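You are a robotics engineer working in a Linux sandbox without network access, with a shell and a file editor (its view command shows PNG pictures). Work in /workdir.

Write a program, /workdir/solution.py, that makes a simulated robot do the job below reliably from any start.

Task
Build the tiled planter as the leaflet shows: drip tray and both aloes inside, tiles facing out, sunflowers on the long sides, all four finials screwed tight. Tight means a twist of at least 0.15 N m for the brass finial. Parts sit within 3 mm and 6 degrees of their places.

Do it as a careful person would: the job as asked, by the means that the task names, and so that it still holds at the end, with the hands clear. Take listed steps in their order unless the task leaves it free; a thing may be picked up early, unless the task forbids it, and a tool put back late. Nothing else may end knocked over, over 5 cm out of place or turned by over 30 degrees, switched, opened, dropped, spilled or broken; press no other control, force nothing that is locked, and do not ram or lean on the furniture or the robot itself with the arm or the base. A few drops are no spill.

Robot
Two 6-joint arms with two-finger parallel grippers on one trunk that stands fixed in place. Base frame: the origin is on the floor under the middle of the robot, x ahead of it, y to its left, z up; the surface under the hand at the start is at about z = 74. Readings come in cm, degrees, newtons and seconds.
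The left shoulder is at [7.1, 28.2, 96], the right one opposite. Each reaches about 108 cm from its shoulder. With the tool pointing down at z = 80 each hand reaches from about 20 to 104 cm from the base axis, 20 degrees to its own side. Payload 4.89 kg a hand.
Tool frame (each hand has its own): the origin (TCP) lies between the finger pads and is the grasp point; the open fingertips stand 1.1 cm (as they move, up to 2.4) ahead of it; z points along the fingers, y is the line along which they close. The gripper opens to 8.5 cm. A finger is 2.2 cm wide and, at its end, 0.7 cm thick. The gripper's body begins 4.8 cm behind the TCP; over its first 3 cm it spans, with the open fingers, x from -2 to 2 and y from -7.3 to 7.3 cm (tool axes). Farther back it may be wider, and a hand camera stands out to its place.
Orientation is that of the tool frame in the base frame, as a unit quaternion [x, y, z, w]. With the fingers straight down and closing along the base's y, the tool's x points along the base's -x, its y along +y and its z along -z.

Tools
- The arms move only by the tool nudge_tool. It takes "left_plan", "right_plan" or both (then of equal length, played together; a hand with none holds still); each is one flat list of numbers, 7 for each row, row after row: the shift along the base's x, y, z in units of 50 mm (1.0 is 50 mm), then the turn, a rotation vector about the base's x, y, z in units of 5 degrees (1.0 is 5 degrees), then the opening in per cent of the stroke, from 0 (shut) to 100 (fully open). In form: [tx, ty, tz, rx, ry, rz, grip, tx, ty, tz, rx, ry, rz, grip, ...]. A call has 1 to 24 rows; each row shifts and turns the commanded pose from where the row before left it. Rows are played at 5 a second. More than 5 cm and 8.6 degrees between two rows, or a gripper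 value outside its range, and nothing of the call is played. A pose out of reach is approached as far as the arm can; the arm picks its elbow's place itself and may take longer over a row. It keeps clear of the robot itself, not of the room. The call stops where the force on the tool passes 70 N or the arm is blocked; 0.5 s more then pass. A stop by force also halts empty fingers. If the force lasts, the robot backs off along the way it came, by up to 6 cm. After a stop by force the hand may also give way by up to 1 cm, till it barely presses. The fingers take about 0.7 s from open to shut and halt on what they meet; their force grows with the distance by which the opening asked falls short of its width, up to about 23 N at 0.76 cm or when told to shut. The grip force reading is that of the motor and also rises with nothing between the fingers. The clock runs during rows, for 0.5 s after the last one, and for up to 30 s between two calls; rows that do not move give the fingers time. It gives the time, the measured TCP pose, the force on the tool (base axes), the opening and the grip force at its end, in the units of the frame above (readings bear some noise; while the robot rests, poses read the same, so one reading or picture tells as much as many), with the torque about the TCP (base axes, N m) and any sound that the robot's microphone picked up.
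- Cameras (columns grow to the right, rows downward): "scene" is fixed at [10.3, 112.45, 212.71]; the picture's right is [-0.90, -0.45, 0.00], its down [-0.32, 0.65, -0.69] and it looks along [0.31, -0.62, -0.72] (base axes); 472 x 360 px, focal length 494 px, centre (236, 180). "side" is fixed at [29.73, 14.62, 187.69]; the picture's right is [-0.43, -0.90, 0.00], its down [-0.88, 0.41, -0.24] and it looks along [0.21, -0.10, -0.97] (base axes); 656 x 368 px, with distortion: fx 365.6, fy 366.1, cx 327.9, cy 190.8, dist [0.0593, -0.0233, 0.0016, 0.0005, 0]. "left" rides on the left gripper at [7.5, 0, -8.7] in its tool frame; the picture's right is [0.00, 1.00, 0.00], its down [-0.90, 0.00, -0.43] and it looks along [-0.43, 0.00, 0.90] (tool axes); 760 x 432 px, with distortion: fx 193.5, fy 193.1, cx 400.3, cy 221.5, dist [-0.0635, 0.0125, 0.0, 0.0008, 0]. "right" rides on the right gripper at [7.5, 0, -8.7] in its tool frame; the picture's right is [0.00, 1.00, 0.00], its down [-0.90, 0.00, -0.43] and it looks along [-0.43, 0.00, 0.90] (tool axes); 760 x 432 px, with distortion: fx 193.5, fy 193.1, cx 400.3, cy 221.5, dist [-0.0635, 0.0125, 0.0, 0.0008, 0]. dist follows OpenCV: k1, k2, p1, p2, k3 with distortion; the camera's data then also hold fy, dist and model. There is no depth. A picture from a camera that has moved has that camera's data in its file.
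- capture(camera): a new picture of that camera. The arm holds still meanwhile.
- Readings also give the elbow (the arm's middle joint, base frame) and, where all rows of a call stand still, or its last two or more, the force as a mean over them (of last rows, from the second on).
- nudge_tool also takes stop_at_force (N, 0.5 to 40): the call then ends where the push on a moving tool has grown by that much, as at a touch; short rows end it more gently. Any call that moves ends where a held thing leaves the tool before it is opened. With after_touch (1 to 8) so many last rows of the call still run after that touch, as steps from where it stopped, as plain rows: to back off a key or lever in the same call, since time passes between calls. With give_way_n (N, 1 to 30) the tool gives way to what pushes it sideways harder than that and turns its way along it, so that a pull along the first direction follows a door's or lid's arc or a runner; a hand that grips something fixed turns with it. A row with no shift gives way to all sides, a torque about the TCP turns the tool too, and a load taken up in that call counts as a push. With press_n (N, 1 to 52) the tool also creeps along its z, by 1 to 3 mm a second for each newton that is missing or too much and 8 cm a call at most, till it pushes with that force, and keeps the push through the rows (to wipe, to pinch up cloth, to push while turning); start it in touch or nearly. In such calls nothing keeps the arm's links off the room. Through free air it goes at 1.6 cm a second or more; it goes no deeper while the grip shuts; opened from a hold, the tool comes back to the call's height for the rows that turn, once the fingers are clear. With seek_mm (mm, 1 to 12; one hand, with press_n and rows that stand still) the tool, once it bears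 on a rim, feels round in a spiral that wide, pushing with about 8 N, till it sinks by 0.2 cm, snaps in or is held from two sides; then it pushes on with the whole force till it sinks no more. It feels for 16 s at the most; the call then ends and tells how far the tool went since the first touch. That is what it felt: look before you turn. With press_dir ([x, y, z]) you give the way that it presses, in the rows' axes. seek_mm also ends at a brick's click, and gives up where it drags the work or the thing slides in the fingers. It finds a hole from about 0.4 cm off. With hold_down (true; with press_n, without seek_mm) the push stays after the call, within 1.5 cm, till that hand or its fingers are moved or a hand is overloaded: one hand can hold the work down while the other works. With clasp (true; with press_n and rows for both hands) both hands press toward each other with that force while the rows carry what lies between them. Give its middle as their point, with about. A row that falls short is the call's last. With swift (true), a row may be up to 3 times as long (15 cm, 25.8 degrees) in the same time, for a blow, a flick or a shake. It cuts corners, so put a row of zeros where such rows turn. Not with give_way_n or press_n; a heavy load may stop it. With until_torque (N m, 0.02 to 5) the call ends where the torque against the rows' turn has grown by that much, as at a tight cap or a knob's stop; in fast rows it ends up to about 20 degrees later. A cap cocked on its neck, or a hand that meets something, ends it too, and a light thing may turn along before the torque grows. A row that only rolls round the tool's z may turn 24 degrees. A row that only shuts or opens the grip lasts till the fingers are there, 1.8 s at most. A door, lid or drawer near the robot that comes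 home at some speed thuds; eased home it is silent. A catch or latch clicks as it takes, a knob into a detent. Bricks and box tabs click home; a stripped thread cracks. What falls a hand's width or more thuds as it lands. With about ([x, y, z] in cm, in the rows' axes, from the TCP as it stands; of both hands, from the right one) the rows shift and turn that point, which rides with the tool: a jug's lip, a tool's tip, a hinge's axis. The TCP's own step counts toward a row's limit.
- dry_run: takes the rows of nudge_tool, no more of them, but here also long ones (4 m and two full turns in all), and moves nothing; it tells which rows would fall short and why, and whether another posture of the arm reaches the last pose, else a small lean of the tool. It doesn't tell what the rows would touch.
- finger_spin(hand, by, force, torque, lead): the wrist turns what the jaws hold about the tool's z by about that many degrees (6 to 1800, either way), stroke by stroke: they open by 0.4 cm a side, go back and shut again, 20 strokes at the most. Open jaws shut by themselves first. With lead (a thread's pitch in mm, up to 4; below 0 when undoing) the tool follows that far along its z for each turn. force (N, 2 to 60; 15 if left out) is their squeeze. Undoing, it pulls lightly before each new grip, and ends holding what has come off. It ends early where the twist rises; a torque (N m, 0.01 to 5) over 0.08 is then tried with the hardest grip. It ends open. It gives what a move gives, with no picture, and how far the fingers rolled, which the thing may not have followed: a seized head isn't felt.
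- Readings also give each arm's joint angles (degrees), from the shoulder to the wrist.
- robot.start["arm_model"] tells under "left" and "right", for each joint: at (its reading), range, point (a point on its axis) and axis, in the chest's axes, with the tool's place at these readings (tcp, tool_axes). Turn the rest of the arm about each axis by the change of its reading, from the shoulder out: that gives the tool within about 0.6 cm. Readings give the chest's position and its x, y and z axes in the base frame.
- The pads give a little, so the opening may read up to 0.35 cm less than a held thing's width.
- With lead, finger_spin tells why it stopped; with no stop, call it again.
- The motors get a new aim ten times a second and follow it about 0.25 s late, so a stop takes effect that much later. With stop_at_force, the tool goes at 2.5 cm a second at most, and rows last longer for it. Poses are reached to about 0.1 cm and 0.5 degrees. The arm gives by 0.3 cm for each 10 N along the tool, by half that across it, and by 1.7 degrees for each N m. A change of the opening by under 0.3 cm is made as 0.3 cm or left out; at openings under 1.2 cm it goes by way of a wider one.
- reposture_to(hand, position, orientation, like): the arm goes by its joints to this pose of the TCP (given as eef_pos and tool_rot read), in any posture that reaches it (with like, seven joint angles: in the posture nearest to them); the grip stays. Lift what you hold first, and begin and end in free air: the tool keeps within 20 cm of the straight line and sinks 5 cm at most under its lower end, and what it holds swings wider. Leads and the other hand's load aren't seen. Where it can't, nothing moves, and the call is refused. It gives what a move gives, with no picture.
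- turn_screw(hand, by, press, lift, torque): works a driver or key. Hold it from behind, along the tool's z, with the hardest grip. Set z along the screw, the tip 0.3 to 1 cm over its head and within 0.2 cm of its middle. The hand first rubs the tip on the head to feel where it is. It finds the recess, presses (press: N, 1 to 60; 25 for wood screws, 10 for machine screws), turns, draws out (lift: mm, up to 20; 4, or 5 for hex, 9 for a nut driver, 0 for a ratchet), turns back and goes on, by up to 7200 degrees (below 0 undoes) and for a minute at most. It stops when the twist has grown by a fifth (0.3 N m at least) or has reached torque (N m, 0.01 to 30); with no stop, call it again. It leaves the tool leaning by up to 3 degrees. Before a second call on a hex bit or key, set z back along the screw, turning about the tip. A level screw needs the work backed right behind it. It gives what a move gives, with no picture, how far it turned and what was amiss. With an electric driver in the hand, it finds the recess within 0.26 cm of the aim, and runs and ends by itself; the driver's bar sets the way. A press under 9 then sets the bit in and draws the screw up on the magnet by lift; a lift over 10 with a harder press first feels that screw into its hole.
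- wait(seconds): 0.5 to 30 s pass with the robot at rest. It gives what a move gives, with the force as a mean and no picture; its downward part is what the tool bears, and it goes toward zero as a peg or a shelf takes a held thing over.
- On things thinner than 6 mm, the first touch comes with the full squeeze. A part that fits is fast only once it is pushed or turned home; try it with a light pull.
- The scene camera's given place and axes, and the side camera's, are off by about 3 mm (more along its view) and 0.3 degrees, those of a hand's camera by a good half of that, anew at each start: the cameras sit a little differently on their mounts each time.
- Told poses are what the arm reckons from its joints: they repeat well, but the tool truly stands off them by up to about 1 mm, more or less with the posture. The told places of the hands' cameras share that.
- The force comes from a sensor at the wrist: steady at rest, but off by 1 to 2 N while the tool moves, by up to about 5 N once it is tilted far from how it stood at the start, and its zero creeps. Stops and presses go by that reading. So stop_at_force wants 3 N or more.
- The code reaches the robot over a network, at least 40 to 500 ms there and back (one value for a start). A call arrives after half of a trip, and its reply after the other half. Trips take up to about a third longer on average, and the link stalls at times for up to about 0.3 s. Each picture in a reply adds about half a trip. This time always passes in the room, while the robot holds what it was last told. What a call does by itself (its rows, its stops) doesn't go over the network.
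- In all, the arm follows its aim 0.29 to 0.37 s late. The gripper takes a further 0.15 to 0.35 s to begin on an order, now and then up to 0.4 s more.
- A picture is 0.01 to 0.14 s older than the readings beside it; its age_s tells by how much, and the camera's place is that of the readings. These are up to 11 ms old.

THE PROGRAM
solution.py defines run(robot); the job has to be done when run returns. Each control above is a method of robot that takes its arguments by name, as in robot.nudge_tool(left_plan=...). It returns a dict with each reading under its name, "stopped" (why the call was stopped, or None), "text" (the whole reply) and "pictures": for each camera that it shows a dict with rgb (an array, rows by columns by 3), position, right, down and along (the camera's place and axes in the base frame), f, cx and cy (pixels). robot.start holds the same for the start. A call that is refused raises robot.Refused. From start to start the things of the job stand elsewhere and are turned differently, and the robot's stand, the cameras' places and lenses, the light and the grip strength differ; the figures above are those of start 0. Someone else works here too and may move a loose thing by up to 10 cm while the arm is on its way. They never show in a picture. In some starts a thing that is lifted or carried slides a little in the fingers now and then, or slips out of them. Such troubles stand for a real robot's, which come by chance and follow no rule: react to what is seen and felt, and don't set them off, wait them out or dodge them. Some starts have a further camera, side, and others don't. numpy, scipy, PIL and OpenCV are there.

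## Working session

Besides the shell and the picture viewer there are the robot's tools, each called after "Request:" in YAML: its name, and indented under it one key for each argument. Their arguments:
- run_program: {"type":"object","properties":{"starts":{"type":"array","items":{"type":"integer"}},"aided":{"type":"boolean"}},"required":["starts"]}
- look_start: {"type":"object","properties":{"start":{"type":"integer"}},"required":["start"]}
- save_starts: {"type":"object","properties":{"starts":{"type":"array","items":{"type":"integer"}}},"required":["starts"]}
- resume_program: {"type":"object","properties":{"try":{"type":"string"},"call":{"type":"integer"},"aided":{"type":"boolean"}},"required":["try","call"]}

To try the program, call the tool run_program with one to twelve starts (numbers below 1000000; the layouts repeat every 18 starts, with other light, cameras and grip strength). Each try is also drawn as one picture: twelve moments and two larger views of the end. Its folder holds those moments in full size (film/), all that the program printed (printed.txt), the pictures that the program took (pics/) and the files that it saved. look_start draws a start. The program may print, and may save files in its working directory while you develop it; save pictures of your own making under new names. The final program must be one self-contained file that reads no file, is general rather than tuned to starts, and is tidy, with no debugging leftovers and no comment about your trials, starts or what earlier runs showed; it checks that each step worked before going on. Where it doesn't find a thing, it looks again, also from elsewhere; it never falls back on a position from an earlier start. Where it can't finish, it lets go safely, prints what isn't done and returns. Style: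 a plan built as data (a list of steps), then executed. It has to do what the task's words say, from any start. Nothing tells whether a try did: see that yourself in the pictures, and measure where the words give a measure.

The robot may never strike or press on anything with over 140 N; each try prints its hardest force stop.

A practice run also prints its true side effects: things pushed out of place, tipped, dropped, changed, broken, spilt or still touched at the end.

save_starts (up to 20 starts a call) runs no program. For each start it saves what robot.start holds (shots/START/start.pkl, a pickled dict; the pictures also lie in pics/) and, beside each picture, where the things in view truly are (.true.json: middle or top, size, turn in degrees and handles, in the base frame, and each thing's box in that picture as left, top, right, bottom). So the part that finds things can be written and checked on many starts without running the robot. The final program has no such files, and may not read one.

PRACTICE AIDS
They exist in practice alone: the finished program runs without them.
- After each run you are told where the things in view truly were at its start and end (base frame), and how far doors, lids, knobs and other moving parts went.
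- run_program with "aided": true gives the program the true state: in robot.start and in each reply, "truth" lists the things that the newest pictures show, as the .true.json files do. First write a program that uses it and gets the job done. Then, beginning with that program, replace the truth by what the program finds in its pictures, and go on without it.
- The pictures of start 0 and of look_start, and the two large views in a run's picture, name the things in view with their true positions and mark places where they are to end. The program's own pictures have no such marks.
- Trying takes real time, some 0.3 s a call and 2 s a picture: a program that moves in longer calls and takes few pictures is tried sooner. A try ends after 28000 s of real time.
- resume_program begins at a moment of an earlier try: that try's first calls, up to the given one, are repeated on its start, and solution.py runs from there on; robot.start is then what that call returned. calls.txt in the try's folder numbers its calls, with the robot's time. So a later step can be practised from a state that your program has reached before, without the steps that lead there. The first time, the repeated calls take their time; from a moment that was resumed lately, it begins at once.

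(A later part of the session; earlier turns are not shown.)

```bash
cd /workdir/runs/013_start0 && grep -v "^\[[^]]*\]     \(left\|right\)" log.txt | grep -v "^\[[^]]*\]    [a-z]" | cut -c1-215 | sed 's/, /,/g' | head -90
```

```text
[0 c0 p0] == 0 find the parts t0.0 cpu 1
[46 c29 p12] leaflet [86.2,-3.3,74.0][0.0,0.0,0.0] 0.30
[46 c29 p12] leaflet [86.53,-3.14,74.0][0.0,0.0,-0.8] 0.69
[61 c29 p12] == 1 calibrate the cameras t47.8 cpu 18
[87 c37 p16]   base [68.56,-2.9,73.94][-0.2,-0.3,90.7] moved [-0.05,-0.05,-0.06][-0.3,-0.1,0.8] score 0.43 support 3525 doubt [0.004 0.004 0.014 0.044 0.048 0.026] TRUTH d[0.03,0.09,-0.01] yaw 1
[87 c37 p16] mount right [-0.16,-0.06,-0.08][0.0,0.0,0.0] 0.64 doubt [0.03  0.017 0.012 0.035 0.09  0.178] ['base']
[108 c47 p20]   base [68.7,-2.89,73.84][0.1,0.2,90.4] moved [0.04,-0.14,-0.1][0.5,0.1,0.4] score 0.43 support 3499 doubt [0.004 0.004 0.013 0.043 0.047 0.025] TRUTH d[0.22,0.11,-0.11] yaw 0
[109 c47 p20] mount left [-0.11,0.03,0.17][-0.0,-0.1,-0.0] 0.73 doubt [0.029 0.016 0.011 0.033 0.089 0.178] ['base']
[110 c47 p20] == 2 tell the tiles apart t106.7 cpu 22
[122 c52 p22] == 3 stand the base within reach t120.0 cpu 22
[124 c52 p22] site [68.54,-2.97,73.84][0.1,0.2,90.0] -> [68.54,-2.97,73.84][0.0,0.0,90.0] cost 4.0
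[131 c52 p22] take finial [79.18,9.22,75.22][32.0,85.8,-32.0] left lean 0 cost 11.1 to [78.0,38.6,75.22][-69.3,69.3,69.3]
[141 c54 p23]   refit finial [79.3,9.45,75.22][34.2,85.2,-34.2] moved [0.0,0.25,-0.06][2.8,0.0,-0.0] score 0.50 support 50 
[141 c54 p23] take finial [79.3,9.45,75.22][34.2,85.2,-34.2] left lean 0 cost 11.1 to [78.0,38.6,75.22][-69.3,69.3,69.3]
[144 c56 p24]   refit finial [79.38,9.7,75.22][36.9,84.4,-36.9] moved [0.0,0.24,-0.11][3.4,0.0,-0.0] score 0.41 support 58 
[144 c56 p24] take finial [79.38,9.7,75.22][36.9,84.4,-36.9] left lean 0 cost 11.1 to [78.0,38.6,75.22][-69.3,69.3,69.3]
[146 c58 p25]   refit finial [79.38,9.93,75.22][39.9,83.5,-39.9] moved [0.0,0.16,-0.17][3.8,0.0,-0.0] score 0.43 support 59 
[146 c58 p25] take finial [79.38,9.93,75.22][39.9,83.5,-39.9] left lean 0 cost 11.1 to [78.0,38.6,75.22][-69.3,69.3,69.3]
[148 c60 p26]   refit finial [79.57,9.63,75.22][44.7,81.7,-44.7] moved [0.0,-0.04,0.35][6.3,0.0,-0.0] score 0.46 support 58 
[156 c60 p26] take finial [79.57,9.63,75.22][44.7,81.7,-44.7] right lean 20 cost 15.5 to [76.0,-20.6,75.22][69.3,69.3,-69.3]
[171 c64 p27]   refit finial [79.79,9.98,75.22][46.6,81.0,-46.6] moved [0.0,0.37,-0.17][2.5,0.0,-0.0] score 0.47 support 47 
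[171 c64 p27] take finial [79.79,9.98,75.22][46.6,81.0,-46.6] right lean 20 cost 15.5 to [76.0,-20.6,75.22][69.3,69.3,-69.3]
[174 c66 p28]   refit finial [79.74,9.88,75.22][45.5,81.4,-45.5] moved [0.0,-0.09,0.06][-1.4,0.0,0.0] score 0.39 support 73 
[181 c72 p28]   grasp opening 3.08 of 2.48 err [0.04,0.01,0.01][-0.1,0.3,-0.2] F [-0.3  0.7  2.2]
[183 c73 p28] SETBACK stand the base within reach: the fingers missed the finial
[185 c73 p28] site [68.54,-2.97,73.84][0.1,0.2,90.0] -> [68.54,-2.97,73.84][0.0,0.0,90.0] cost 4.0
[192 c73 p28] take finial [79.74,9.88,75.22][45.5,81.4,-45.5] left lean 0 cost 12.4 to [78.0,38.6,75.22][-69.3,69.3,69.3]
[208 c77 p29]   refit finial [79.52,7.36,75.22][-26.7,87.1,26.7] moved [0.0,-1.51,2.03][-92.5,-0.0,0.0] score 0.73 support 50 
[215 c77 p29] take finial [79.52,7.36,75.22][-26.7,87.1,26.7] left lean 20 cost 13.9 to [78.0,38.6,75.22][-69.3,69.3,69.3]
[224 c79 p30]   refit finial [79.51,7.41,75.22][-25.2,87.4,25.2] moved [0.0,0.05,0.02][2.0,0.0,-0.0] score 0.74 support 74 
[231 c85 p30]   grasp opening 2.43 of 2.48 err [0.01,-0.05,-0.0][-0.3,0.0,-0.3] F [0.3 1.5 0. ]
[238 c88 p31]   hold finial [0.03,-0.02,0.03][0.0,0.0,0.0] foot [ 0.03 -0.02  0.03] score 0.60 support 62 
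[238 c88 p31]   hold finial [-0.07,-0.03,0.21][0.0,-0.3,0.0] foot [-0.08 -0.03  0.21] score 0.62 support 66 
[246 c93 p31]   insert finial left -0.01 lateral [0.04 0.1 ] F [0.3 0.7 1.6] 
[247 c94 p31] == 4 fit the tray t231.8 cpu 57
[247 c94 p31] take tray [62.89,-29.13,74.0][0.0,0.0,92.1] right lean 12 cost 2.8 to [68.55,-2.97,75.67][0.1,0.2,90.0]
[256 c98 p32]   refit tray [62.71,-29.17,74.0][0.0,0.0,92.0] moved [-0.03,0.18,0.0][0.0,0.0,-0.0] score 0.63 support 360 TRUTH d[0.01,0.13,0.0] yaw 0
[263 c104 p32]   grasp opening 0.41 of 0.41 err [0.03,0.03,0.0][-0.1,0.1,-0.2] F [ 0.  -0.3 -0.8]
[270 c107 p33]   hold tray [-0.0,0.07,0.02][-0.5,-0.3,-0.3] foot [-0.01  0.09  0.02] score 0.66 support 381 TRUTH d[-0.0,0.08,0.02] yaw 0
[270 c107 p33]   hold tray [-0.15,-0.02,0.52][0.3,-8.8,0.0] foot [-0.47 -0.03  0.42] score 0.63 support 363 TRUTH d[0.11,-0.02,-0.49] yaw 0
[270 c107 p33]   base [68.53,-2.94,73.89][0.1,0.1,90.0] moved [0.03,0.01,0.05][-0.0,-0.0,-0.0] score 0.71 support 473 doubt [0.007 0.012 0.036 0.101 0.085 0.053] TRUTH d[0.05,0.06,-0.06] yaw 0
[280 c112 p33]   insert tray left 0.08 lateral [0.03 0.03] F [ 0.2 -0.6  0.2] TRUTH d[0.06,0.09,0.0] yaw 0
[285 c116 p34]   base [68.54,-2.93,73.94][-0.0,0.0,90.1] moved [0.01,-0.01,0.05][-0.2,-0.0,0.0] score 0.65 support 903 doubt [0.004 0.006 0.01  0.049 0.046 0.027] TRUTH d[0.04,0.07,-0.01] yaw 0
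[285 c116 p34]   misfit tray [0.04,0.02,-0.0][-1.1,0.1,0.0] score 0.71 support 365 doubt [0.01 0.01 0.02 0.41 0.19 0.11] TRUTH d[0.04,0.07,-0.03] yaw 0
[285 c116 p34] == 5 fit the aloe t271.9 cpu 58
[286 c116 p34] take aloe [53.53,-12.94,74.0][0.0,0.0,0.0] right lean 31 cost 5.4 to [68.55,-7.53,76.14][-0.0,0.0,90.1]
[290 c118 p35]   refit aloe [53.51,-12.93,74.0][0.0,0.0,0.0] moved [-0.02,0.01,0.0][0.0,0.0,0.0] score 0.86 support 60 TRUTH d[0.11,0.07,0.02] yaw -1
[298 c124 p35]   grasp opening 5.56 of 5.6 err [0.05,-0.04,-0.03][-0.0,-0.0,0.0] F [ 0.3 -1.5 -2.1]
[304 c127 p36]   hold aloe [0.01,0.0,0.01][-0.0,-0.0,0.0] foot [0.01 0.   0.01] score 0.79 support 31 TRUTH d[0.04,0.11,0.06] yaw -1
[304 c127 p36]   hold aloe [-0.03,0.0,0.15][-0.0,-0.5,0.0] foot [-0.07  0.    0.12] score 0.82 support 33 TRUTH d[0.01,0.09,-0.08] yaw -1
[304 c127 p36]   base [68.58,-2.91,73.93][0.1,-0.0,90.0] moved [0.02,-0.04,-0.01][0.0,-0.1,-0.1] score 0.57 support 389 doubt [0.013 0.009 0.035 0.089 0.093 0.075] TRUTH d[0.09,0.08,-0.02] yaw -0
[312 c132 p36]   insert aloe left 0.10 lateral [0.01 0.01] F [-0.3 -1.7 -1.9] TRUTH d[0.09,0.1,0.04] yaw -1
[317 c136 p37]   base [68.58,-2.9,73.94][-0.0,-0.0,90.2] moved [0.0,0.01,0.01][-0.1,0.1,0.2] score 0.55 support 377 doubt [0.018 0.017 0.048 0.129 0.131 0.1  ] TRUTH d[0.08,0.1,-0.01] yaw 0
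[317 c136 p37]   misfit aloe [-0.01,0.02,0.14][0.1,0.0,-0.4] score 0.73 support 61 doubt [0.02 0.02 0.1  1.19 1.19 1.85] TRUTH d[0.09,0.1,-0.04] yaw -1
[317 c136 p37] == 6 fit the aloe t307.6 cpu 59
[318 c136 p37] take aloe [51.74,-31.37,74.0][0.0,0.0,0.0] left lean 31 cost 5.9 to [68.56,1.7,76.14][-0.0,-0.0,90.2]
[328 c140 p38]   refit aloe [51.77,-31.43,74.0][0.0,0.0,0.0] moved [0.04,-0.06,0.0][0.0,0.0,0.0] score 0.92 support 56 TRUTH d[0.07,-0.03,0.02] yaw 41
[338 c146 p38]   grasp opening 5.56 of 5.6 err [0.04,-0.0,0.02][0.1,0.2,0.0] F [-0.1  3.8  0.5]
[344 c149 p39]   hold aloe [0.01,-0.03,0.0][-0.0,-0.0,-0.0] foot [ 0.01 -0.03  0.  ] score 0.82 support 29 TRUTH d[0.07,0.08,0.02] yaw 41
[344 c149 p39]   hold aloe [0.02,-0.03,0.0][-0.0,-0.3,-0.0] foot [-0.01 -0.03 -0.01] score 0.82 support 29 TRUTH d[0.07,0.07,0.03] yaw 41
[344 c149 p39]   base [68.58,-2.99,73.85][-0.0,-0.1,90.1] moved [-0.09,-0.0,-0.09][-0.1,-0.1,-0.1] score 0.68 support 624 doubt [0.006 0.01  0.023 0.094 0.065 0.038] TRUTH d[0.07,0.0,-0.1] yaw 0
[354 c155 p39]   insert aloe left 0.12 lateral [0.02 0.02] F [ 0.8  3.6 -0.4] TRUTH d[0.08,0.02,-0.0] yaw 41
[359 c159 p40]   base [68.56,-2.99,73.84][0.1,-0.0,90.1] moved [0.0,0.01,-0.01][0.1,-0.0,-0.0] score 0.68 support 682 doubt [0.007 0.01  0.028 0.092 0.078 0.042] TRUTH d[0.07,0.0,-0.11] yaw 0
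[359 c159 p40]   misfit aloe [-0.0,-0.02,0.12][-0.1,0.0,0.2] score 0.87 support 60 doubt [0.02 0.02 0.1  1.19 1.19 1.84] TRUTH d[0.06,-0.0,-0.12] yaw 41
[359 c159 p40] == 7 fit the post t354.5 cpu 60
[360 c159 p40] take post [72.64,27.11,74.0][0.0,0.0,63.6] left lean 0 cost 2.9 to [73.15,-12.13,75.66][0.1,-0.0,90.1]
[365 c162 p41]   refit post [72.63,27.13,74.0][0.0,0.0,63.7] moved [0.02,0.02,0.0][0.0,0.0,0.1] score 0.80 support 102 TRUTH d[0.03,0.03,0.0] yaw -0
[371 c166 p41]   grasp opening 2.4 of 2.4 err [-0.02,-0.03,0.03][-0.2,0.3,-0.3] F [-0.6  0.2  0.6]
[381 c169 p42]   hold post [-0.03,-0.01,0.0][0.4,-0.5,0.0] foot [-0.09 -0.05  0.  ] score 0.77 support 82 TRUTH d[0.08,0.03,0.03] yaw -0
[381 c169 p42]   hold post [-0.19,-0.0,0.2][0.4,0.0,0.0] foot [-0.19 -0.05  0.2 ] score 0.82 support 80 TRUTH d[0.22,0.03,-0.17] yaw -0
[381 c169 p42]   base [68.6,-3.02,73.92][-0.0,-0.0,90.1] moved [-0.03,-0.03,0.08][-0.1,0.1,0.1] score 0.69 support 844 doubt [0.007 0.008 0.028 0.084 0.076 0.051] TRUTH d[0.09,-0.02,-0.03] yaw 0
[400 c176 p42]   insert post left 0.03 lateral [ 0.01 -0.02] F [-1.4  0.7  4.5] TRUTH d[0.09,0.02,-0.01] yaw -0
[406 c180 p43]   base [68.59,-3.0,73.82][0.0,-0.1,90.1] moved [0.02,0.01,-0.1][0.0,-0.1,-0.0] score 0.73 support 1055 doubt [0.005 0.005 0.014 0.055 0.052 0.033] TRUTH d[0.08,-0.0,-0.13] yaw 0
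[406 c180 p43]   misfit post [-0.01,-0.05,-0.13][0.3,-0.1,-0.5] score 0.85 support 79 doubt [0.02 0.07 0.13 0.9  0.4  0.81] TRUTH d[0.08,0.06,-0.16] yaw 0
[406 c180 p43] == 8 fit the post t394.3 cpu 62
[407 c180 p43] take post [57.15,29.09,74.0][0.0,0.0,49.5] left lean 0 cost 1.4 to [64.03,-12.16,75.64][0.0,-0.1,90.1]
[413 c183 p44]   refit post [57.11,29.19,74.0][0.0,0.0,50.4] moved [0.05,0.09,0.0][0.0,0.0,0.9] score 0.73 support 104 TRUTH d[0.01,0.09,0.0] yaw 0
[420 c189 p44]   grasp opening 2.4 of 2.4 err [0.01,0.05,0.04][0.1,-0.0,-0.1] F [-0.5  0.   0.3]
[429 c192 p45]   hold post [-0.02,0.0,-0.0][0.5,-0.5,-0.0] foot [-0.08 -0.05 -0.  ] score 0.76 support 83 TRUTH d[0.07,0.0,-0.02] yaw 0
[429 c192 p45]   hold post [-0.11,0.0,0.1][0.5,-0.5,-0.0] foot [-0.16 -0.05  0.1 ] score 0.79 support 82 TRUTH d[0.15,0.0,-0.12] yaw 0
[429 c192 p45]   base [68.54,-3.05,73.91][-0.1,0.0,89.9] moved [-0.05,0.05,0.08][0.0,0.1,-0.2] score 0.73 support 506 doubt [0.014 0.016 0.038 0.112 0.114 0.08 ] TRUTH d[0.04,-0.04,-0.04] yaw -0
[440 c198 p45]   insert post left 9.40 lateral [ 0.02 -0.03] F [-0.2  0.1  0.1] TRUTH d[0.07,-0.02,-0.05] yaw 0
[460 c199 p45]   seek None lateral [ 0.08 -0.07  2.95]
[466 c200 p45]   insert post left 0.27 lateral [ 0.06 -0.05] F [-0.2  0.2 -0.2] TRUTH d[0.12,0.02,-0.08] yaw 0
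[471 c204 p46]   base [68.57,-2.99,73.84][-0.1,-0.1,90.0] moved [0.06,-0.03,-0.06][-0.1,-0.0,0.1] score 0.66 support 739 doubt [0.009 0.008 0.02  0.068 0.081 0.052] TRUTH d[0.06,0.02,-0.11] yaw -0
[471 c204 p46]   misfit post [0.02,-0.03,-0.09][-0.1,-0.1,-0.4] score 0.75 support 78 doubt [0.02 0.07 0.13 0.89 0.39 0.86] TRUTH d[0.08,-0.03,-0.13] yaw -0
[471 c204 p46] == 9 fit the post t446.0 cpu 64
[472 c204 p46] take post [82.33,28.09,74.0][0.0,0.0,32.9] left lean 0 cost 1.5 to [73.14,-2.99,75.68][-0.1,-0.1,90.0]
[478 c207 p47]   refit post [82.34,28.08,74.0][0.0,0.0,32.9] moved [0.0,-0.02,0.0][0.0,0.0,-0.0] score 0.77 support 103 TRUTH d[0.04,-0.02,0.0] yaw -0
[484 c213 p47]   grasp opening 2.4 of 2.4 err [0.01,-0.0,-0.02][0.2,0.1,0.2] F [-0.5  0.3  0.5]
```

```bash
cd /workdir && ls && wc -l src/*
```

```text
dev
pics
runs
shots
solution.py
src
start0
up.py
v
   18 src/00_head.py
   34 src/05_dev.py
  252 src/10_geometry.py
  220 src/20_parts.py
  202 src/30_vision.py
  267 src/35_finding.py
  187 src/40_arm.py
  313 src/50_planning.py
  213 src/55_seeing.py
  230 src/60_work.py
   62 src/70_plan.py
 1998 total
```

```bash
cd /workdir && cat src/00_head.py src/05_dev.py src/10_geometry.py src/20_parts.py
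```

```text
"""Builds the tiled planter in the order of its leaflet.

The hand cameras find the parts by their shapes and colours. PLAN lists the steps. Each step looks
at its part, picks it up with a grasp that is free of collisions at both ends, measures the base,
lowers the part under a force stop and checks the result in a new picture.

Lengths are in cm, angles in degrees, and poses are 4 x 4 matrices.
"""

import functools
from collections import namedtuple

import cv2
import numpy as np
from scipy import fft, ndimage
from scipy.spatial import ConvexHull, cKDTree
from scipy.spatial.transform import Rotation

import pickle, sys, time  # dev
_LEVEL, _T0, _STATE = [1], time.time(), {"calls": 0, "pics": 0}  # dev
def note(text, level=1):  # dev
    if level <= _LEVEL[0]: print(text)  # dev
    _LOG.write("[%d c%d p%d] %s\n" % (time.time() - _T0, _STATE["calls"], _STATE["pics"], text)); _LOG.flush()  # dev
_LOG = open("log.txt", "w")  # dev
def show(pose): return "%s%s" % (np.round(pose[:3, 3], 2).tolist(), np.round(rotation_vector(pose), 1).tolist())  # dev
_CFG = {}  # dev
def _dev_truth(thing):  # dev
    os_ = [o for o in (_STATE.get("truth") or []) if isinstance(o, dict) and thing.kind.name in o["name"].split()[-1]]  # dev
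    if not os_: return ""  # dev
    o = min(os_, key=lambda o: np.linalg.norm(np.array(o["centre"]) - thing.middle))  # dev
    return "TRUTH d%s yaw %.0f" % ((thing.middle - o["centre"]).round(2).tolist(), wrap(yaw_of(thing.pose) - o.get("yaw", 0), 90))  # dev
def _dev_dump(b):  # dev
    idx = {id(t): i for i, t in enumerate(b.things)}; idx.update({id(a): a.name for a in b.arms})  # dev
    return {"things": [(t.kind.name, t.offset, idx.get(id(t.carrier)), t.motif, None if t.seat is None else [s is t.seat for s in SEATS].index(True), t.seen_closely, t.lost) for t in b.things], "reserved": b.reserved, "read": {k: v for k, v in b.arms[0].link.readings.items() if k not in ("pictures", "text", "truth")},  # dev
            "arms": [(a.aim, a.grip, a.mount, idx.get(id(a.load)), a.grasp and tuple(a.grasp)) for a in b.arms], "calls": _STATE["calls"], "truth": _STATE.get("truth")}  # dev
def _dev_load(b, d):  # dev
    kinds = {k.name: k for k in (BASE, TRAY, ALOE, POST, TILE, FRAME, FINIAL, RACK, LEAFLET)}  # dev
    b.things = [Thing(kinds[r[0]], r[1]) for r in d["things"]]; b.reserved = d["reserved"]  # dev
    for t, r in zip(b.things, d["things"]): t.carrier = None if r[2] is None else b.arms[r[2] == "right"] if isinstance(r[2], str) else b.things[r[2]]; t.motif = r[3]; t.seat = None if r[4] is None else SEATS[r[4]]; t.seen_closely, t.lost = r[5:7]  # dev
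    for a, r in zip(b.arms, d["arms"]): a.aim, a.grip, a.mount = r[:3]; a.load = None if r[3] is None else b.things[r[3]]; a.grasp = r[4] and Grasp(*r[4])  # dev
def _dev_look(b, arm, view):  # dev
    pickle.dump({**_dev_dump(b), "cam": arm.name, "view": (view.told, view.focal, view.centre, view.lens)}, open("look%04d.pkl" % _STATE["calls"], "wb"))  # dev
def _dev_step(b, number, step):  # dev
    note(f"== {number} {step.name} t{b.arms[0].link.readings['time']} cpu {time.process_time():.0f}", 2)  # dev
    if b.tabletop: pickle.dump(_dev_dump(b), open("step%02d.pkl" % number, "wb"))  # dev
    if number == 1 or (b.tabletop and _STATE.pop("resumed", 0)): pickle.dump((b.tabletop.__dict__, b.arms[0].link.robot.start.get("arm_model") or _STATE.get("model")), open("top.pkl", "wb"))  # dev
    return number < _CFG.get("until", 99)  # dev
def _dev_resume(b):  # dev
    if "resume" not in _CFG: return 0  # dev
    run_, n = _CFG["resume"]; d = pickle.load(open(f"/workdir/runs/{run_}/step{n:02d}.pkl", "rb")); _dev_load(b, d); _STATE["calls"] = d["calls"]; _STATE["resumed"] = 1  # dev
    b.tabletop = Tabletop.__new__(Tabletop); b.tabletop.__dict__, _STATE["model"] = pickle.load(open(f"/workdir/runs/{run_}/top.pkl", "rb"))  # dev
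    return n  # dev
# ---------------------------------------------------------------------------------------------
# Poses
# ---------------------------------------------------------------------------------------------

X, Y, UP = np.eye(3)


def shift(x=0.0, y=0.0, z=0.0):
    pose = np.eye(4)
    pose[:3, 3] = x, y, z
    return pose


def turn(x=0.0, y=0.0, z=0.0):
    """The pose for a rotation vector."""
    pose = np.eye(4)
    pose[:3, :3] = Rotation.from_rotvec([x, y, z], degrees=True).as_matrix()
    return pose


def placed(x, y, z, yaw=0.0):
    return shift(x, y, z) @ turn(z=yaw)


def inverse(pose):
    back = np.eye(4)
    back[:3, :3] = pose[:3, :3].T
    back[:3, 3] = -pose[:3, :3].T @ pose[:3, 3]
    return back


def apply(pose, points):
    return np.asarray(points, float) @ pose[:3, :3].T + pose[:3, 3]


def apply_each(poses, points):
    """The points at each of several poses."""
    return points @ poses[:, :3, :3].transpose(0, 2, 1) + poses[:, None, :3, 3]


def nudged(pose, step):
    """The pose after a shift and a turn (six numbers) along its own axes."""
    return pose @ shift(*step[:3]) @ turn(*step[3:])


def rotation_vector(matrix):
    return Rotation.from_matrix(matrix[:3, :3]).as_rotvec(degrees=True)


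def raised(pose, height):
    return shift(z=height) @ pose


def angle_between(one, other):
    return np.degrees(np.arccos(np.clip(np.sum(one * other, -1), -1, 1)))


def yaw_of(pose):
    return np.degrees(np.arctan2(pose[1, 0], pose[0, 0]))


def wrap(angle, period=360.0):
    return (angle + period / 2) % period - period / 2


def unit(vectors):
    vectors = np.asarray(vectors, float)
    return vectors / np.maximum(np.linalg.norm(vectors, axis=-1, keepdims=True), 1e-9)


def lattice(*axes):
    return np.stack(np.meshgrid(*axes, indexing="ij"), -1).reshape(-1, len(axes))


# ---------------------------------------------------------------------------------------------
# Shapes: unions of convex solids, with the edges that a camera sees on them
# ---------------------------------------------------------------------------------------------

EDGE_STEP = 0.3


class Solid:
    """The convex hull of some corners. `drawn` tells whether its edges are looked for."""

    def __init__(self, corners, drawn=True):
        self.corners = np.asarray(corners, float)
        self.hull = ConvexHull(self.corners)
        self.planes = np.unique(np.round(self.hull.equations, 5), axis=0)
        self.middle = (self.corners.min(0) + self.corners.max(0)) / 2
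        self.radius = np.linalg.norm(self.corners - self.middle, axis=1).max()
        self.drawn = drawn

    def edges(self):
        """Each edge as its two ends and the normals of its two faces."""
        normals = self.hull.equations[:, :3]
        for face, (corners, beside) in enumerate(zip(self.hull.simplices, self.hull.neighbors)):
            for k, other in enumerate(beside):
                if other > face and normals[face] @ normals[other] < 0.9999:
                    yield *self.corners[np.delete(corners, k)], normals[face], normals[other]

    def skin(self, step):
        """Points on the surface, about a step apart or closer."""
        patches = [self.corners]
        for a, b, c in self.corners[self.hull.simplices]:
            count = int(max(map(np.linalg.norm, (b - a, c - a, c - b))) / step) + 1
            shares = lattice(*[np.linspace(0, 1, count + 1)] * 2)
            patches.append(a + shares[shares.sum(1) < 1.001] @ [b - a, c - a])
        return np.vstack(patches)

    def outline_points(self):
        return np.vstack([np.linspace(a, b, 2 + int(np.linalg.norm(b - a) / 2))
                          for a, b, _, _ in self.edges()])

    def distance(self, points):
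        """Negative inside; outside it is the distance from the farthest face's plane."""
        return (points @ self.planes[:, :3].T + self.planes[:, 3]).max(-1)

    def crossed(self, points, eye, slack):
        """Whether the solid, shrunk by `slack`, lies between each point and the eye."""
        here = points @ self.planes[:, :3].T + self.planes[:, 3] + slack
        there = self.planes[:, :3] @ eye + self.planes[:, 3] + slack
        with np.errstate(divide="ignore", invalid="ignore"):
            at = here / (here - there)
        enter = np.where(here > 0, np.where(there > 0, 2.0, at), 0.0).max(1)
        leave = np.where(there > 0, np.where(here > 0, -1.0, at), 1.0).min(1)
        return enter < leave


def box(xs, ys, zs, drawn=True):
    return Solid(lattice(xs, ys, zs), drawn)


def span(half, middle=0.0):
    return middle - half, middle + half


def band(side, near, far):
    """The range from `near` to `far` on the positive or the negative side."""
    return sorted((side * near, side * far))


def ring(radius, z, x=0.0, y=0.0, sides=24):
    angles = (np.arange(sides) + 0.5) * 2 * np.pi / sides
    return np.c_[x + radius * np.cos(angles), y + radius * np.sin(angles), np.full(sides, z)]


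def turned(profile, x=0.0, y=0.0, sides=24, drawn=True):
    """A solid of revolution from pairs of radius and height."""
    return Solid(np.vstack([ring(r, z, x, y, sides) for r, z in profile]), drawn)


class Shape:
    """Solids, and marks: closed outlines on a face, each with that face's normal."""

    def __init__(self, solids, marks=()):
        self.solids = list(solids)
        rows = [row for solid in self.solids if solid.drawn for edge in solid.edges()
                for row in self._samples(*edge, sharp=edge[2] @ edge[3] < 0.8)]
        for outline, normal in marks:
            for a, b in zip(outline, np.roll(outline, 1, axis=0)):
                rows += self._samples(a, b, normal, normal, sharp=True)
        table = np.array(rows).reshape(-1, 14)
        outward = table[:, :3] + 0.02 * unit(table[:, 6:9] + table[:, 9:12])
        touching = sum((solid.distance(outward) < 0.022).astype(int) for solid in self.solids)
        table = table[touching <= 1]
        self.points, self.tangents = table[:, :3], table[:, 3:6]
        self.faces = table[:, 6:9], table[:, 9:12]
        self.lengths, self.sharp = table[:, 12], table[:, 13] > 0
        self.corners = np.vstack([solid.corners for solid in self.solids])
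        self.middle = (self.corners.min(0) + self.corners.max(0)) / 2
        self.radius = np.linalg.norm(self.corners - self.middle, axis=1).max()

    def skin(self):
        step = 0.5 if self.radius < 20 else 1.2
        points = np.vstack([solid.skin(step) for solid in self.solids])
        points = points[self.distance(points) > -0.02]
        points = points[np.argsort(-np.linalg.norm(points - self.middle, axis=1))]
        return points[np.unique(np.round(points / step), axis=0, return_index=True)[1]]

    @staticmethod
    def _samples(a, b, one, other, sharp):
        length = np.linalg.norm(b - a)
        count = max(1, round(length / EDGE_STEP))
        return [np.r_[a + (b - a) * (k + 0.5) / count, (b - a) / length, one, other,
                      length / count / EDGE_STEP, sharp] for k in range(count)]

    def outline(self, eye):
        """Points, tangents and weights of the edges that face an eye (the shape's axes)."""
        sight = unit(eye - self.points)
        one, other = (np.einsum("ij,ij->i", face, sight) > 0 for face in self.faces)
        rim = one != other
        seen = np.where(self.sharp, one | other, rim)
        grazing = unit(np.cross(self.faces[0] + self.faces[1], sight))
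        tangents = np.where(self.sharp[:, None], self.tangents, grazing)
        weights = self.lengths * np.where(rim, 1.0, 0.5)
        return self.points[seen], tangents[seen], weights[seen]

    def hides(self, points, eye, slack):
        hidden = np.zeros(len(points), bool)
        sight = unit(points - eye)
        for solid in self.solids:
            aside = np.linalg.norm(np.cross(solid.middle - eye, sight), axis=1)
            near = ~hidden & (aside < solid.radius + 0.3)
            if near.any():
                hidden[near] = solid.crossed(points[near], eye, slack)
        return hidden

    def distance(self, points):
        return np.min([solid.distance(points) for solid in self.solids], axis=0)


class Body:
    """A shape at a pose. With a `carrier` (anything with a pose) it rides on that."""

    def __init__(self, shape, pose, carrier=None):
        self.shape, self.offset, self.carrier = shape, pose, carrier

    @property
    def pose(self):
        return self.offset if self.carrier is None else self.carrier.pose @ self.offset

    @pose.setter
    def pose(self, pose):
        self.offset = pose if self.carrier is None else inverse(self.carrier.pose) @ pose

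    def ride(self, carrier):
        pose = self.pose
        self.carrier = carrier
        self.pose = pose

    @property
    def middle(self):
        return apply(self.pose, self.shape.middle)

    @property
    def corners(self):
        return apply(self.pose, self.shape.corners)

    @property
    def skin(self):
        return apply(self.pose, self.shape.skin)

    def hides(self, points, eye, slack):
        back = inverse(self.pose)
        return self.shape.hides(apply(back, points), apply(back, eye), slack)

    def distance(self, points):
        return self.shape.distance(apply(inverse(self.pose), points))


# ---------------------------------------------------------------------------------------------
# The gripper, in the tool's axes
# ---------------------------------------------------------------------------------------------

STROKE = 8.53
PAD_HALF_WIDTH = 1.1
SIDES = (-1, 1)


def finger_joint(opening):
    """The y and z of the joint that carries a finger."""
    y = 5.02 - (STROKE - opening) / 2
    return y, np.sqrt(5.75 ** 2 - (y - 1.32) ** 2) - 7.75


def fingertip(opening):
    return finger_joint(opening)[1] + 4.45


@functools.lru_cache(maxsize=None)
def gripper(opening):
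    (y, z), tip, gap = finger_joint(opening), fingertip(opening), opening / 2
    outer = 6.0 + 1.4 * (opening / STROKE) ** 0.6
    knuckle = [(y - 0.6, z + 0.5), (y + 0.6, z + 0.9), (y + 2.5, z - 0.2), (outer, -6.5),
               (outer, -9.4), (0.7, -9.4), (0.7, -7.75)]
    solids = [box(span(2), span(3.5), (-9.5, -4.8), False)]
    for side in SIDES:
        solids += [box(span(PAD_HALF_WIDTH), band(side, gap, gap + 0.7), (tip - 3.75, tip), False),
                   box(span(1.2), band(side, gap + 0.6, gap + 1.3), (z, tip - 0.6), False),
                   Solid([(x, side * v, w) for x in span(2) for v, w in knuckle], False)]
    return Shape(solids)


HOUSING = Shape([turned([(3.9, -9.4), (4.6, -14), (4.6, -28)], sides=12, drawn=False),
                 box((3.0, 9.7), span(1.4), (-11.6, -8.1), False),
                 box((-5.7, -3.0), span(2), (-12.4, -8.1), False)])


# ---------------------------------------------------------------------------------------------
# The parts: origin in the middle of the foot, z up
# ---------------------------------------------------------------------------------------------

TABLE = 74.0
ROD_X, ROD_Y = 9.15, 4.573
PLATE_TOP, SILL_TOP, MIDDLE_ROD_TOP, ROD_TOP = 1.83, 2.32, 10.74, 12.3
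TRAY_FLOOR = 0.37
POST_HEIGHT, TILE_HEIGHT, FRAME_HEIGHT = 8.2, 7.6, 1.1
TILE_HALF_WIDTH, TILE_HALF_DEPTH = 3.77, 0.34
RACK_FLOOR = 0.8
LEAFLET_HALF_WIDTH = 21.1
SLOTS = (-10, -6, -2, 2, 6, 10)
RODS = [(i * ROD_X, j * ROD_Y) for i in (-1, 0, 1) for j in SIDES]
CORNER_RODS = [(x, y) for x, y in RODS if x]

# A way to rest on the table. `cue` is what gives the part away from above at these `heights`;
# turns by `period` look alike, and the fit is started from `starts` turns within it.
Stance = namedtuple("Stance", "pose cue heights period starts", defaults=(1,))

# The tool's pose in the part's axes. A grasp that `sags` serves only to slide the part.
Grasp = namedtuple("Grasp", "pose width cost sags")

# `turns` are the poses that map the part onto itself.
Kind = namedtuple("Kind", "name shape stances turns grasps", defaults=((np.eye(4),), ()))


def pinches(point, closing, width, depths, cost=0.0, sags=False):
    """Grasps from above at a point; `depths` gives for each lean its distance ahead of the TCP."""
    grasps = []
    for lean, depth in depths.items():
        for side in SIDES:
            for tilt in {lean, -lean}:
                pose = np.eye(4)
                along = apply(turn(*closing * tilt), -UP)
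                pose[:3, :3] = np.c_[np.cross(side * closing, along), side * closing, along]
                pose[:3, 3] = point - depth * along
                grasps.append(Grasp(pose, width, cost, sags))
    return grasps


def biting(bite, width, leans):
    """Depths at which the lowest corner of the pads comes `bite` below the grasped point."""
    return {lean: fingertip(width) - (bite - PAD_HALF_WIDTH * np.sin(np.radians(lean)))
            / np.cos(np.radians(lean)) for lean in leans}


def spun(count):
    return [turn(z=360 * k / count) for k in range(count)]


def about(point, pose):
    return shift(*point) @ pose @ shift(*-np.asarray(point, float))


def base_kind():
    solids = [box(span(11.44), span(6.88), (0.55, 1.02)),
              box(span(10.67), span(6.1), (PLATE_TOP - 0.3, PLATE_TOP)),
              box(span(10.4), span(5.8), (0.0, PLATE_TOP - 0.3), False)]
    sill = PLATE_TOP, SILL_TOP
    for j in SIDES:
        solids += [box(span(3.25, i * ROD_X / 2), span(0.93, j * ROD_Y), sill) for i in SIDES]
        solids += [box(span(0.93, j * ROD_X), span(3.25), sill)]
    solids += [turned([(0.26, PLATE_TOP), (0.26, ROD_TOP if x else MIDDLE_ROD_TOP)], x, y, 12)
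               for x, y in RODS]
    return Kind("base", Shape(solids), [Stance(np.eye(4), "edges", (0.9, 1.8, 2.2), 180)], spun(2),
                pinches((0, ROD_Y, 9.0), Y, 0.52, {0: 0.5, 12: 0.5, 24: 0.5}, sags=True))


def tray_kind():
    solids = [box(span(7.9), band(k, 2.98, 3.21), (0, 1.62)) for k in SIDES]
    solids += [box(band(k, 7.67, 7.9), span(2.98), (0, 1.62)) for k in SIDES]
    solids += [box(span(0.16, k * x), span(2.98), (0.15, 1.4)) for k in SIDES for x in (2.03, 7.14)]
    solids += [box(span(0.18), span(1.46), (0.15, 3.4)),
               box(span(7.67), span(2.98), (0, TRAY_FLOOR), False)]
    return Kind("tray", Shape(solids), [Stance(np.eye(4), "zinc", (0.3,), 180)], spun(2),
                pinches((0, 0, 2.4), X, 0.41, biting(1.1, 0.41, (0, 12, 24))))


def aloe_kind():
    shape = Shape([turned([(2.0, 0), (2.58, 5.45)]), turned([(2.8, 5.45), (2.8, 6.65)]),
                   turned([(2.15, 6.65), (2.15, 9.8), (1.2, 11.7), (0.4, 12.85)], 0, 0, 12, False)],
                  [(ring(2.28, 6.65), UP)])
    lying = shift(-3.5, 0, 2.0) @ turn(y=82.5)
    return Kind("aloe", shape, [Stance(np.eye(4), "plant", (1.0, 3.5, 6.0), 0),
                                Stance(lying, "plant", (2.6,), 360)], spun(24),
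                pinches((0, 0, 5.9), X, 5.6, {31: 1.4, 38: 1.4, 48: 1.2}))


def post_kind():
    tall = 0, POST_HEIGHT
    solids = [box(span(0.72), span(0.72), tall)]
    solids += [box(band(i, 0.44, 1.18), band(j, 0.44, 1.18), tall) for i in SIDES for j in SIDES]
    shape = Shape(solids, [(ring(0.467, POST_HEIGHT, sides=4), UP)])
    flip = about((0, 0, POST_HEIGHT / 2), turn(x=180))
    lying = shift(-POST_HEIGHT / 2, 0, 1.18) @ turn(y=90)
    grasps = pinches((0, 0, 7.0), X, 2.4, biting(1.0, 2.4, (0, 12, 24, 34)))
    grasps += pinches((0, 0, 6.0), X, 2.4, {45: 2.1}, cost=2)
    grasps += pinches((0, 0, POST_HEIGHT / 2), X, 2.4, {90: 1.5}, cost=2)
    return Kind("post", shape, [Stance(np.eye(4), "walnut", (1.5, 4.0, 6.5), 90, 3),
                                Stance(lying, "walnut", (1.5,), 180)],
                spun(4) + [flip @ pose for pose in spun(4)], grasps)


def tile_kind():
    """The painted face looks along -y."""
    shape = Shape([box(span(TILE_HALF_WIDTH), span(TILE_HALF_DEPTH), (0, TILE_HEIGHT))])
    lying = shift(0, -TILE_HEIGHT / 2, TILE_HALF_DEPTH) @ turn(x=-90)
    grasps = [grasp for x in (-1.7, 0, 1.7) for grasp in pinches(
        (x, 0, 7.2), Y, 0.68, biting(0.85, 0.68, (0, 10, 20)), cost=abs(x) / 2)]
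    grasps += pinches((0, 0, 6.0), X, 7.56, {45: 2.35}, cost=3)
    return Kind("tile", shape, [Stance(shift(z=RACK_FLOOR), "cream", (8.3,), 180),
                                Stance(lying, "edges", (0.6,), 90)],
                [about((0, 0, TILE_HEIGHT / 2), turn(y=90 * k)) for k in range(4)], grasps)


def frame_kind():
    tall = 0, FRAME_HEIGHT
    solids = [box(span(10.54), band(k, 3.3, 5.83), tall) for k in SIDES]
    solids += [box(xs, span(3.3), tall) for xs in (span(1.1), (8.03, 10.24), (-10.24, -8.03))]
    shape = Shape(solids, [(ring(0.32, FRAME_HEIGHT, x, y, 12), UP) for x, y in RODS])
    grasps = [grasp for y in (-1.4, 0, 1.4) for grasp in pinches(
        (0, y, 0.6), X, 2.2, {**biting(0.3, 2.2, (0,)), **biting(0.4, 2.2, (12, 22))}, abs(y) / 2)]
    for point, closing, width in (((9.13, 0, 0.6), X, 2.2), ((4.5, 4.56, 0.6), Y, 2.53),
                                  ((-4.5, 4.56, 0.6), Y, 2.53)):
        grasps += pinches(point, closing, width, biting(0.4, width, (0, 15)), cost=2, sags=True)
    return Kind("frame", shape, [Stance(np.eye(4), "edges", (1.0,), 180)], spun(2), grasps)


COLLAR = 1.05


def finial_kind():
    shape = Shape([turned([(0.98, 0), (0.98, 0.22)], sides=16),
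                   turned([(0.7, 0.22), (0.7, 0.56)], sides=8, drawn=False),
                   turned([(1.24, 0.56), (1.24, 1.55)], sides=16),
                   turned([(1.1, 1.55), (0.97, 2.3), (0.48, 2.95), (0.08, 3.13)], sides=16)])
    lying = shift(-1.4, 0, 1.225) @ turn(y=90)
    grasps = pinches((0, 0, COLLAR), X, 2.48, {0: 1.75, 35: 2.08, 45: 2.08, 55: 2.08})
    grasps += pinches((0, 0, COLLAR), X, 2.48, {70: 1.8, 90: 1.5, 110: 1.8}, cost=1)
    return Kind("finial", shape, [Stance(lying, "brass", (1.2,), 360, 10),
                                  Stance(np.eye(4), "brass", (1.2,), 0)], spun(12), grasps)


def rack_kind():
    solids = [box(span(12), span(3.46), (0, RACK_FLOOR))]
    solids += [box(span(0.295, x + k * 0.725), span(3.46), (RACK_FLOOR, 2.6))
               for x in SLOTS for k in SIDES]
    return Kind("rack", Shape(solids), [])


def leaflet_kind():
    page = np.array([(0, -1, 0), (0, 1, 0), (14.8, 1, 26.4), (14.8, -1, 26.4)])
    page[:, 1] *= LEAFLET_HALF_WIDTH
    wedge = Solid(np.vstack([page, page * (1, 1, 0)]), drawn=False)
    return Kind("leaflet", Shape([wedge], [(page, unit([-26.4, 0, 14.8]))]), [])


BASE, TRAY, ALOE, POST = base_kind(), tray_kind(), aloe_kind(), post_kind()
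TILE, FRAME, FINIAL = tile_kind(), frame_kind(), finial_kind()
RACK, LEAFLET = rack_kind(), leaflet_kind()

# The parts and their numbers, the most conspicuous first.
INVENTORY = [(BASE, 1), (TRAY, 1), (ALOE, 2), (TILE, 6), (POST, 6), (FRAME, 1), (FINIAL, 4)]


class Thing(Body):
    """A thing of some kind. Once it is built in, `seat` is the place in the base that it fills."""

    def __init__(self, kind, pose):
        super().__init__(kind.shape, pose)
        self.kind = kind
        self.motif = None
        self.seat = None
        self.seen_closely = False
        self.lost = False

    @property
    def name(self):
        return f"{self.motif} {self.kind.name}" if self.motif else self.kind.name
```

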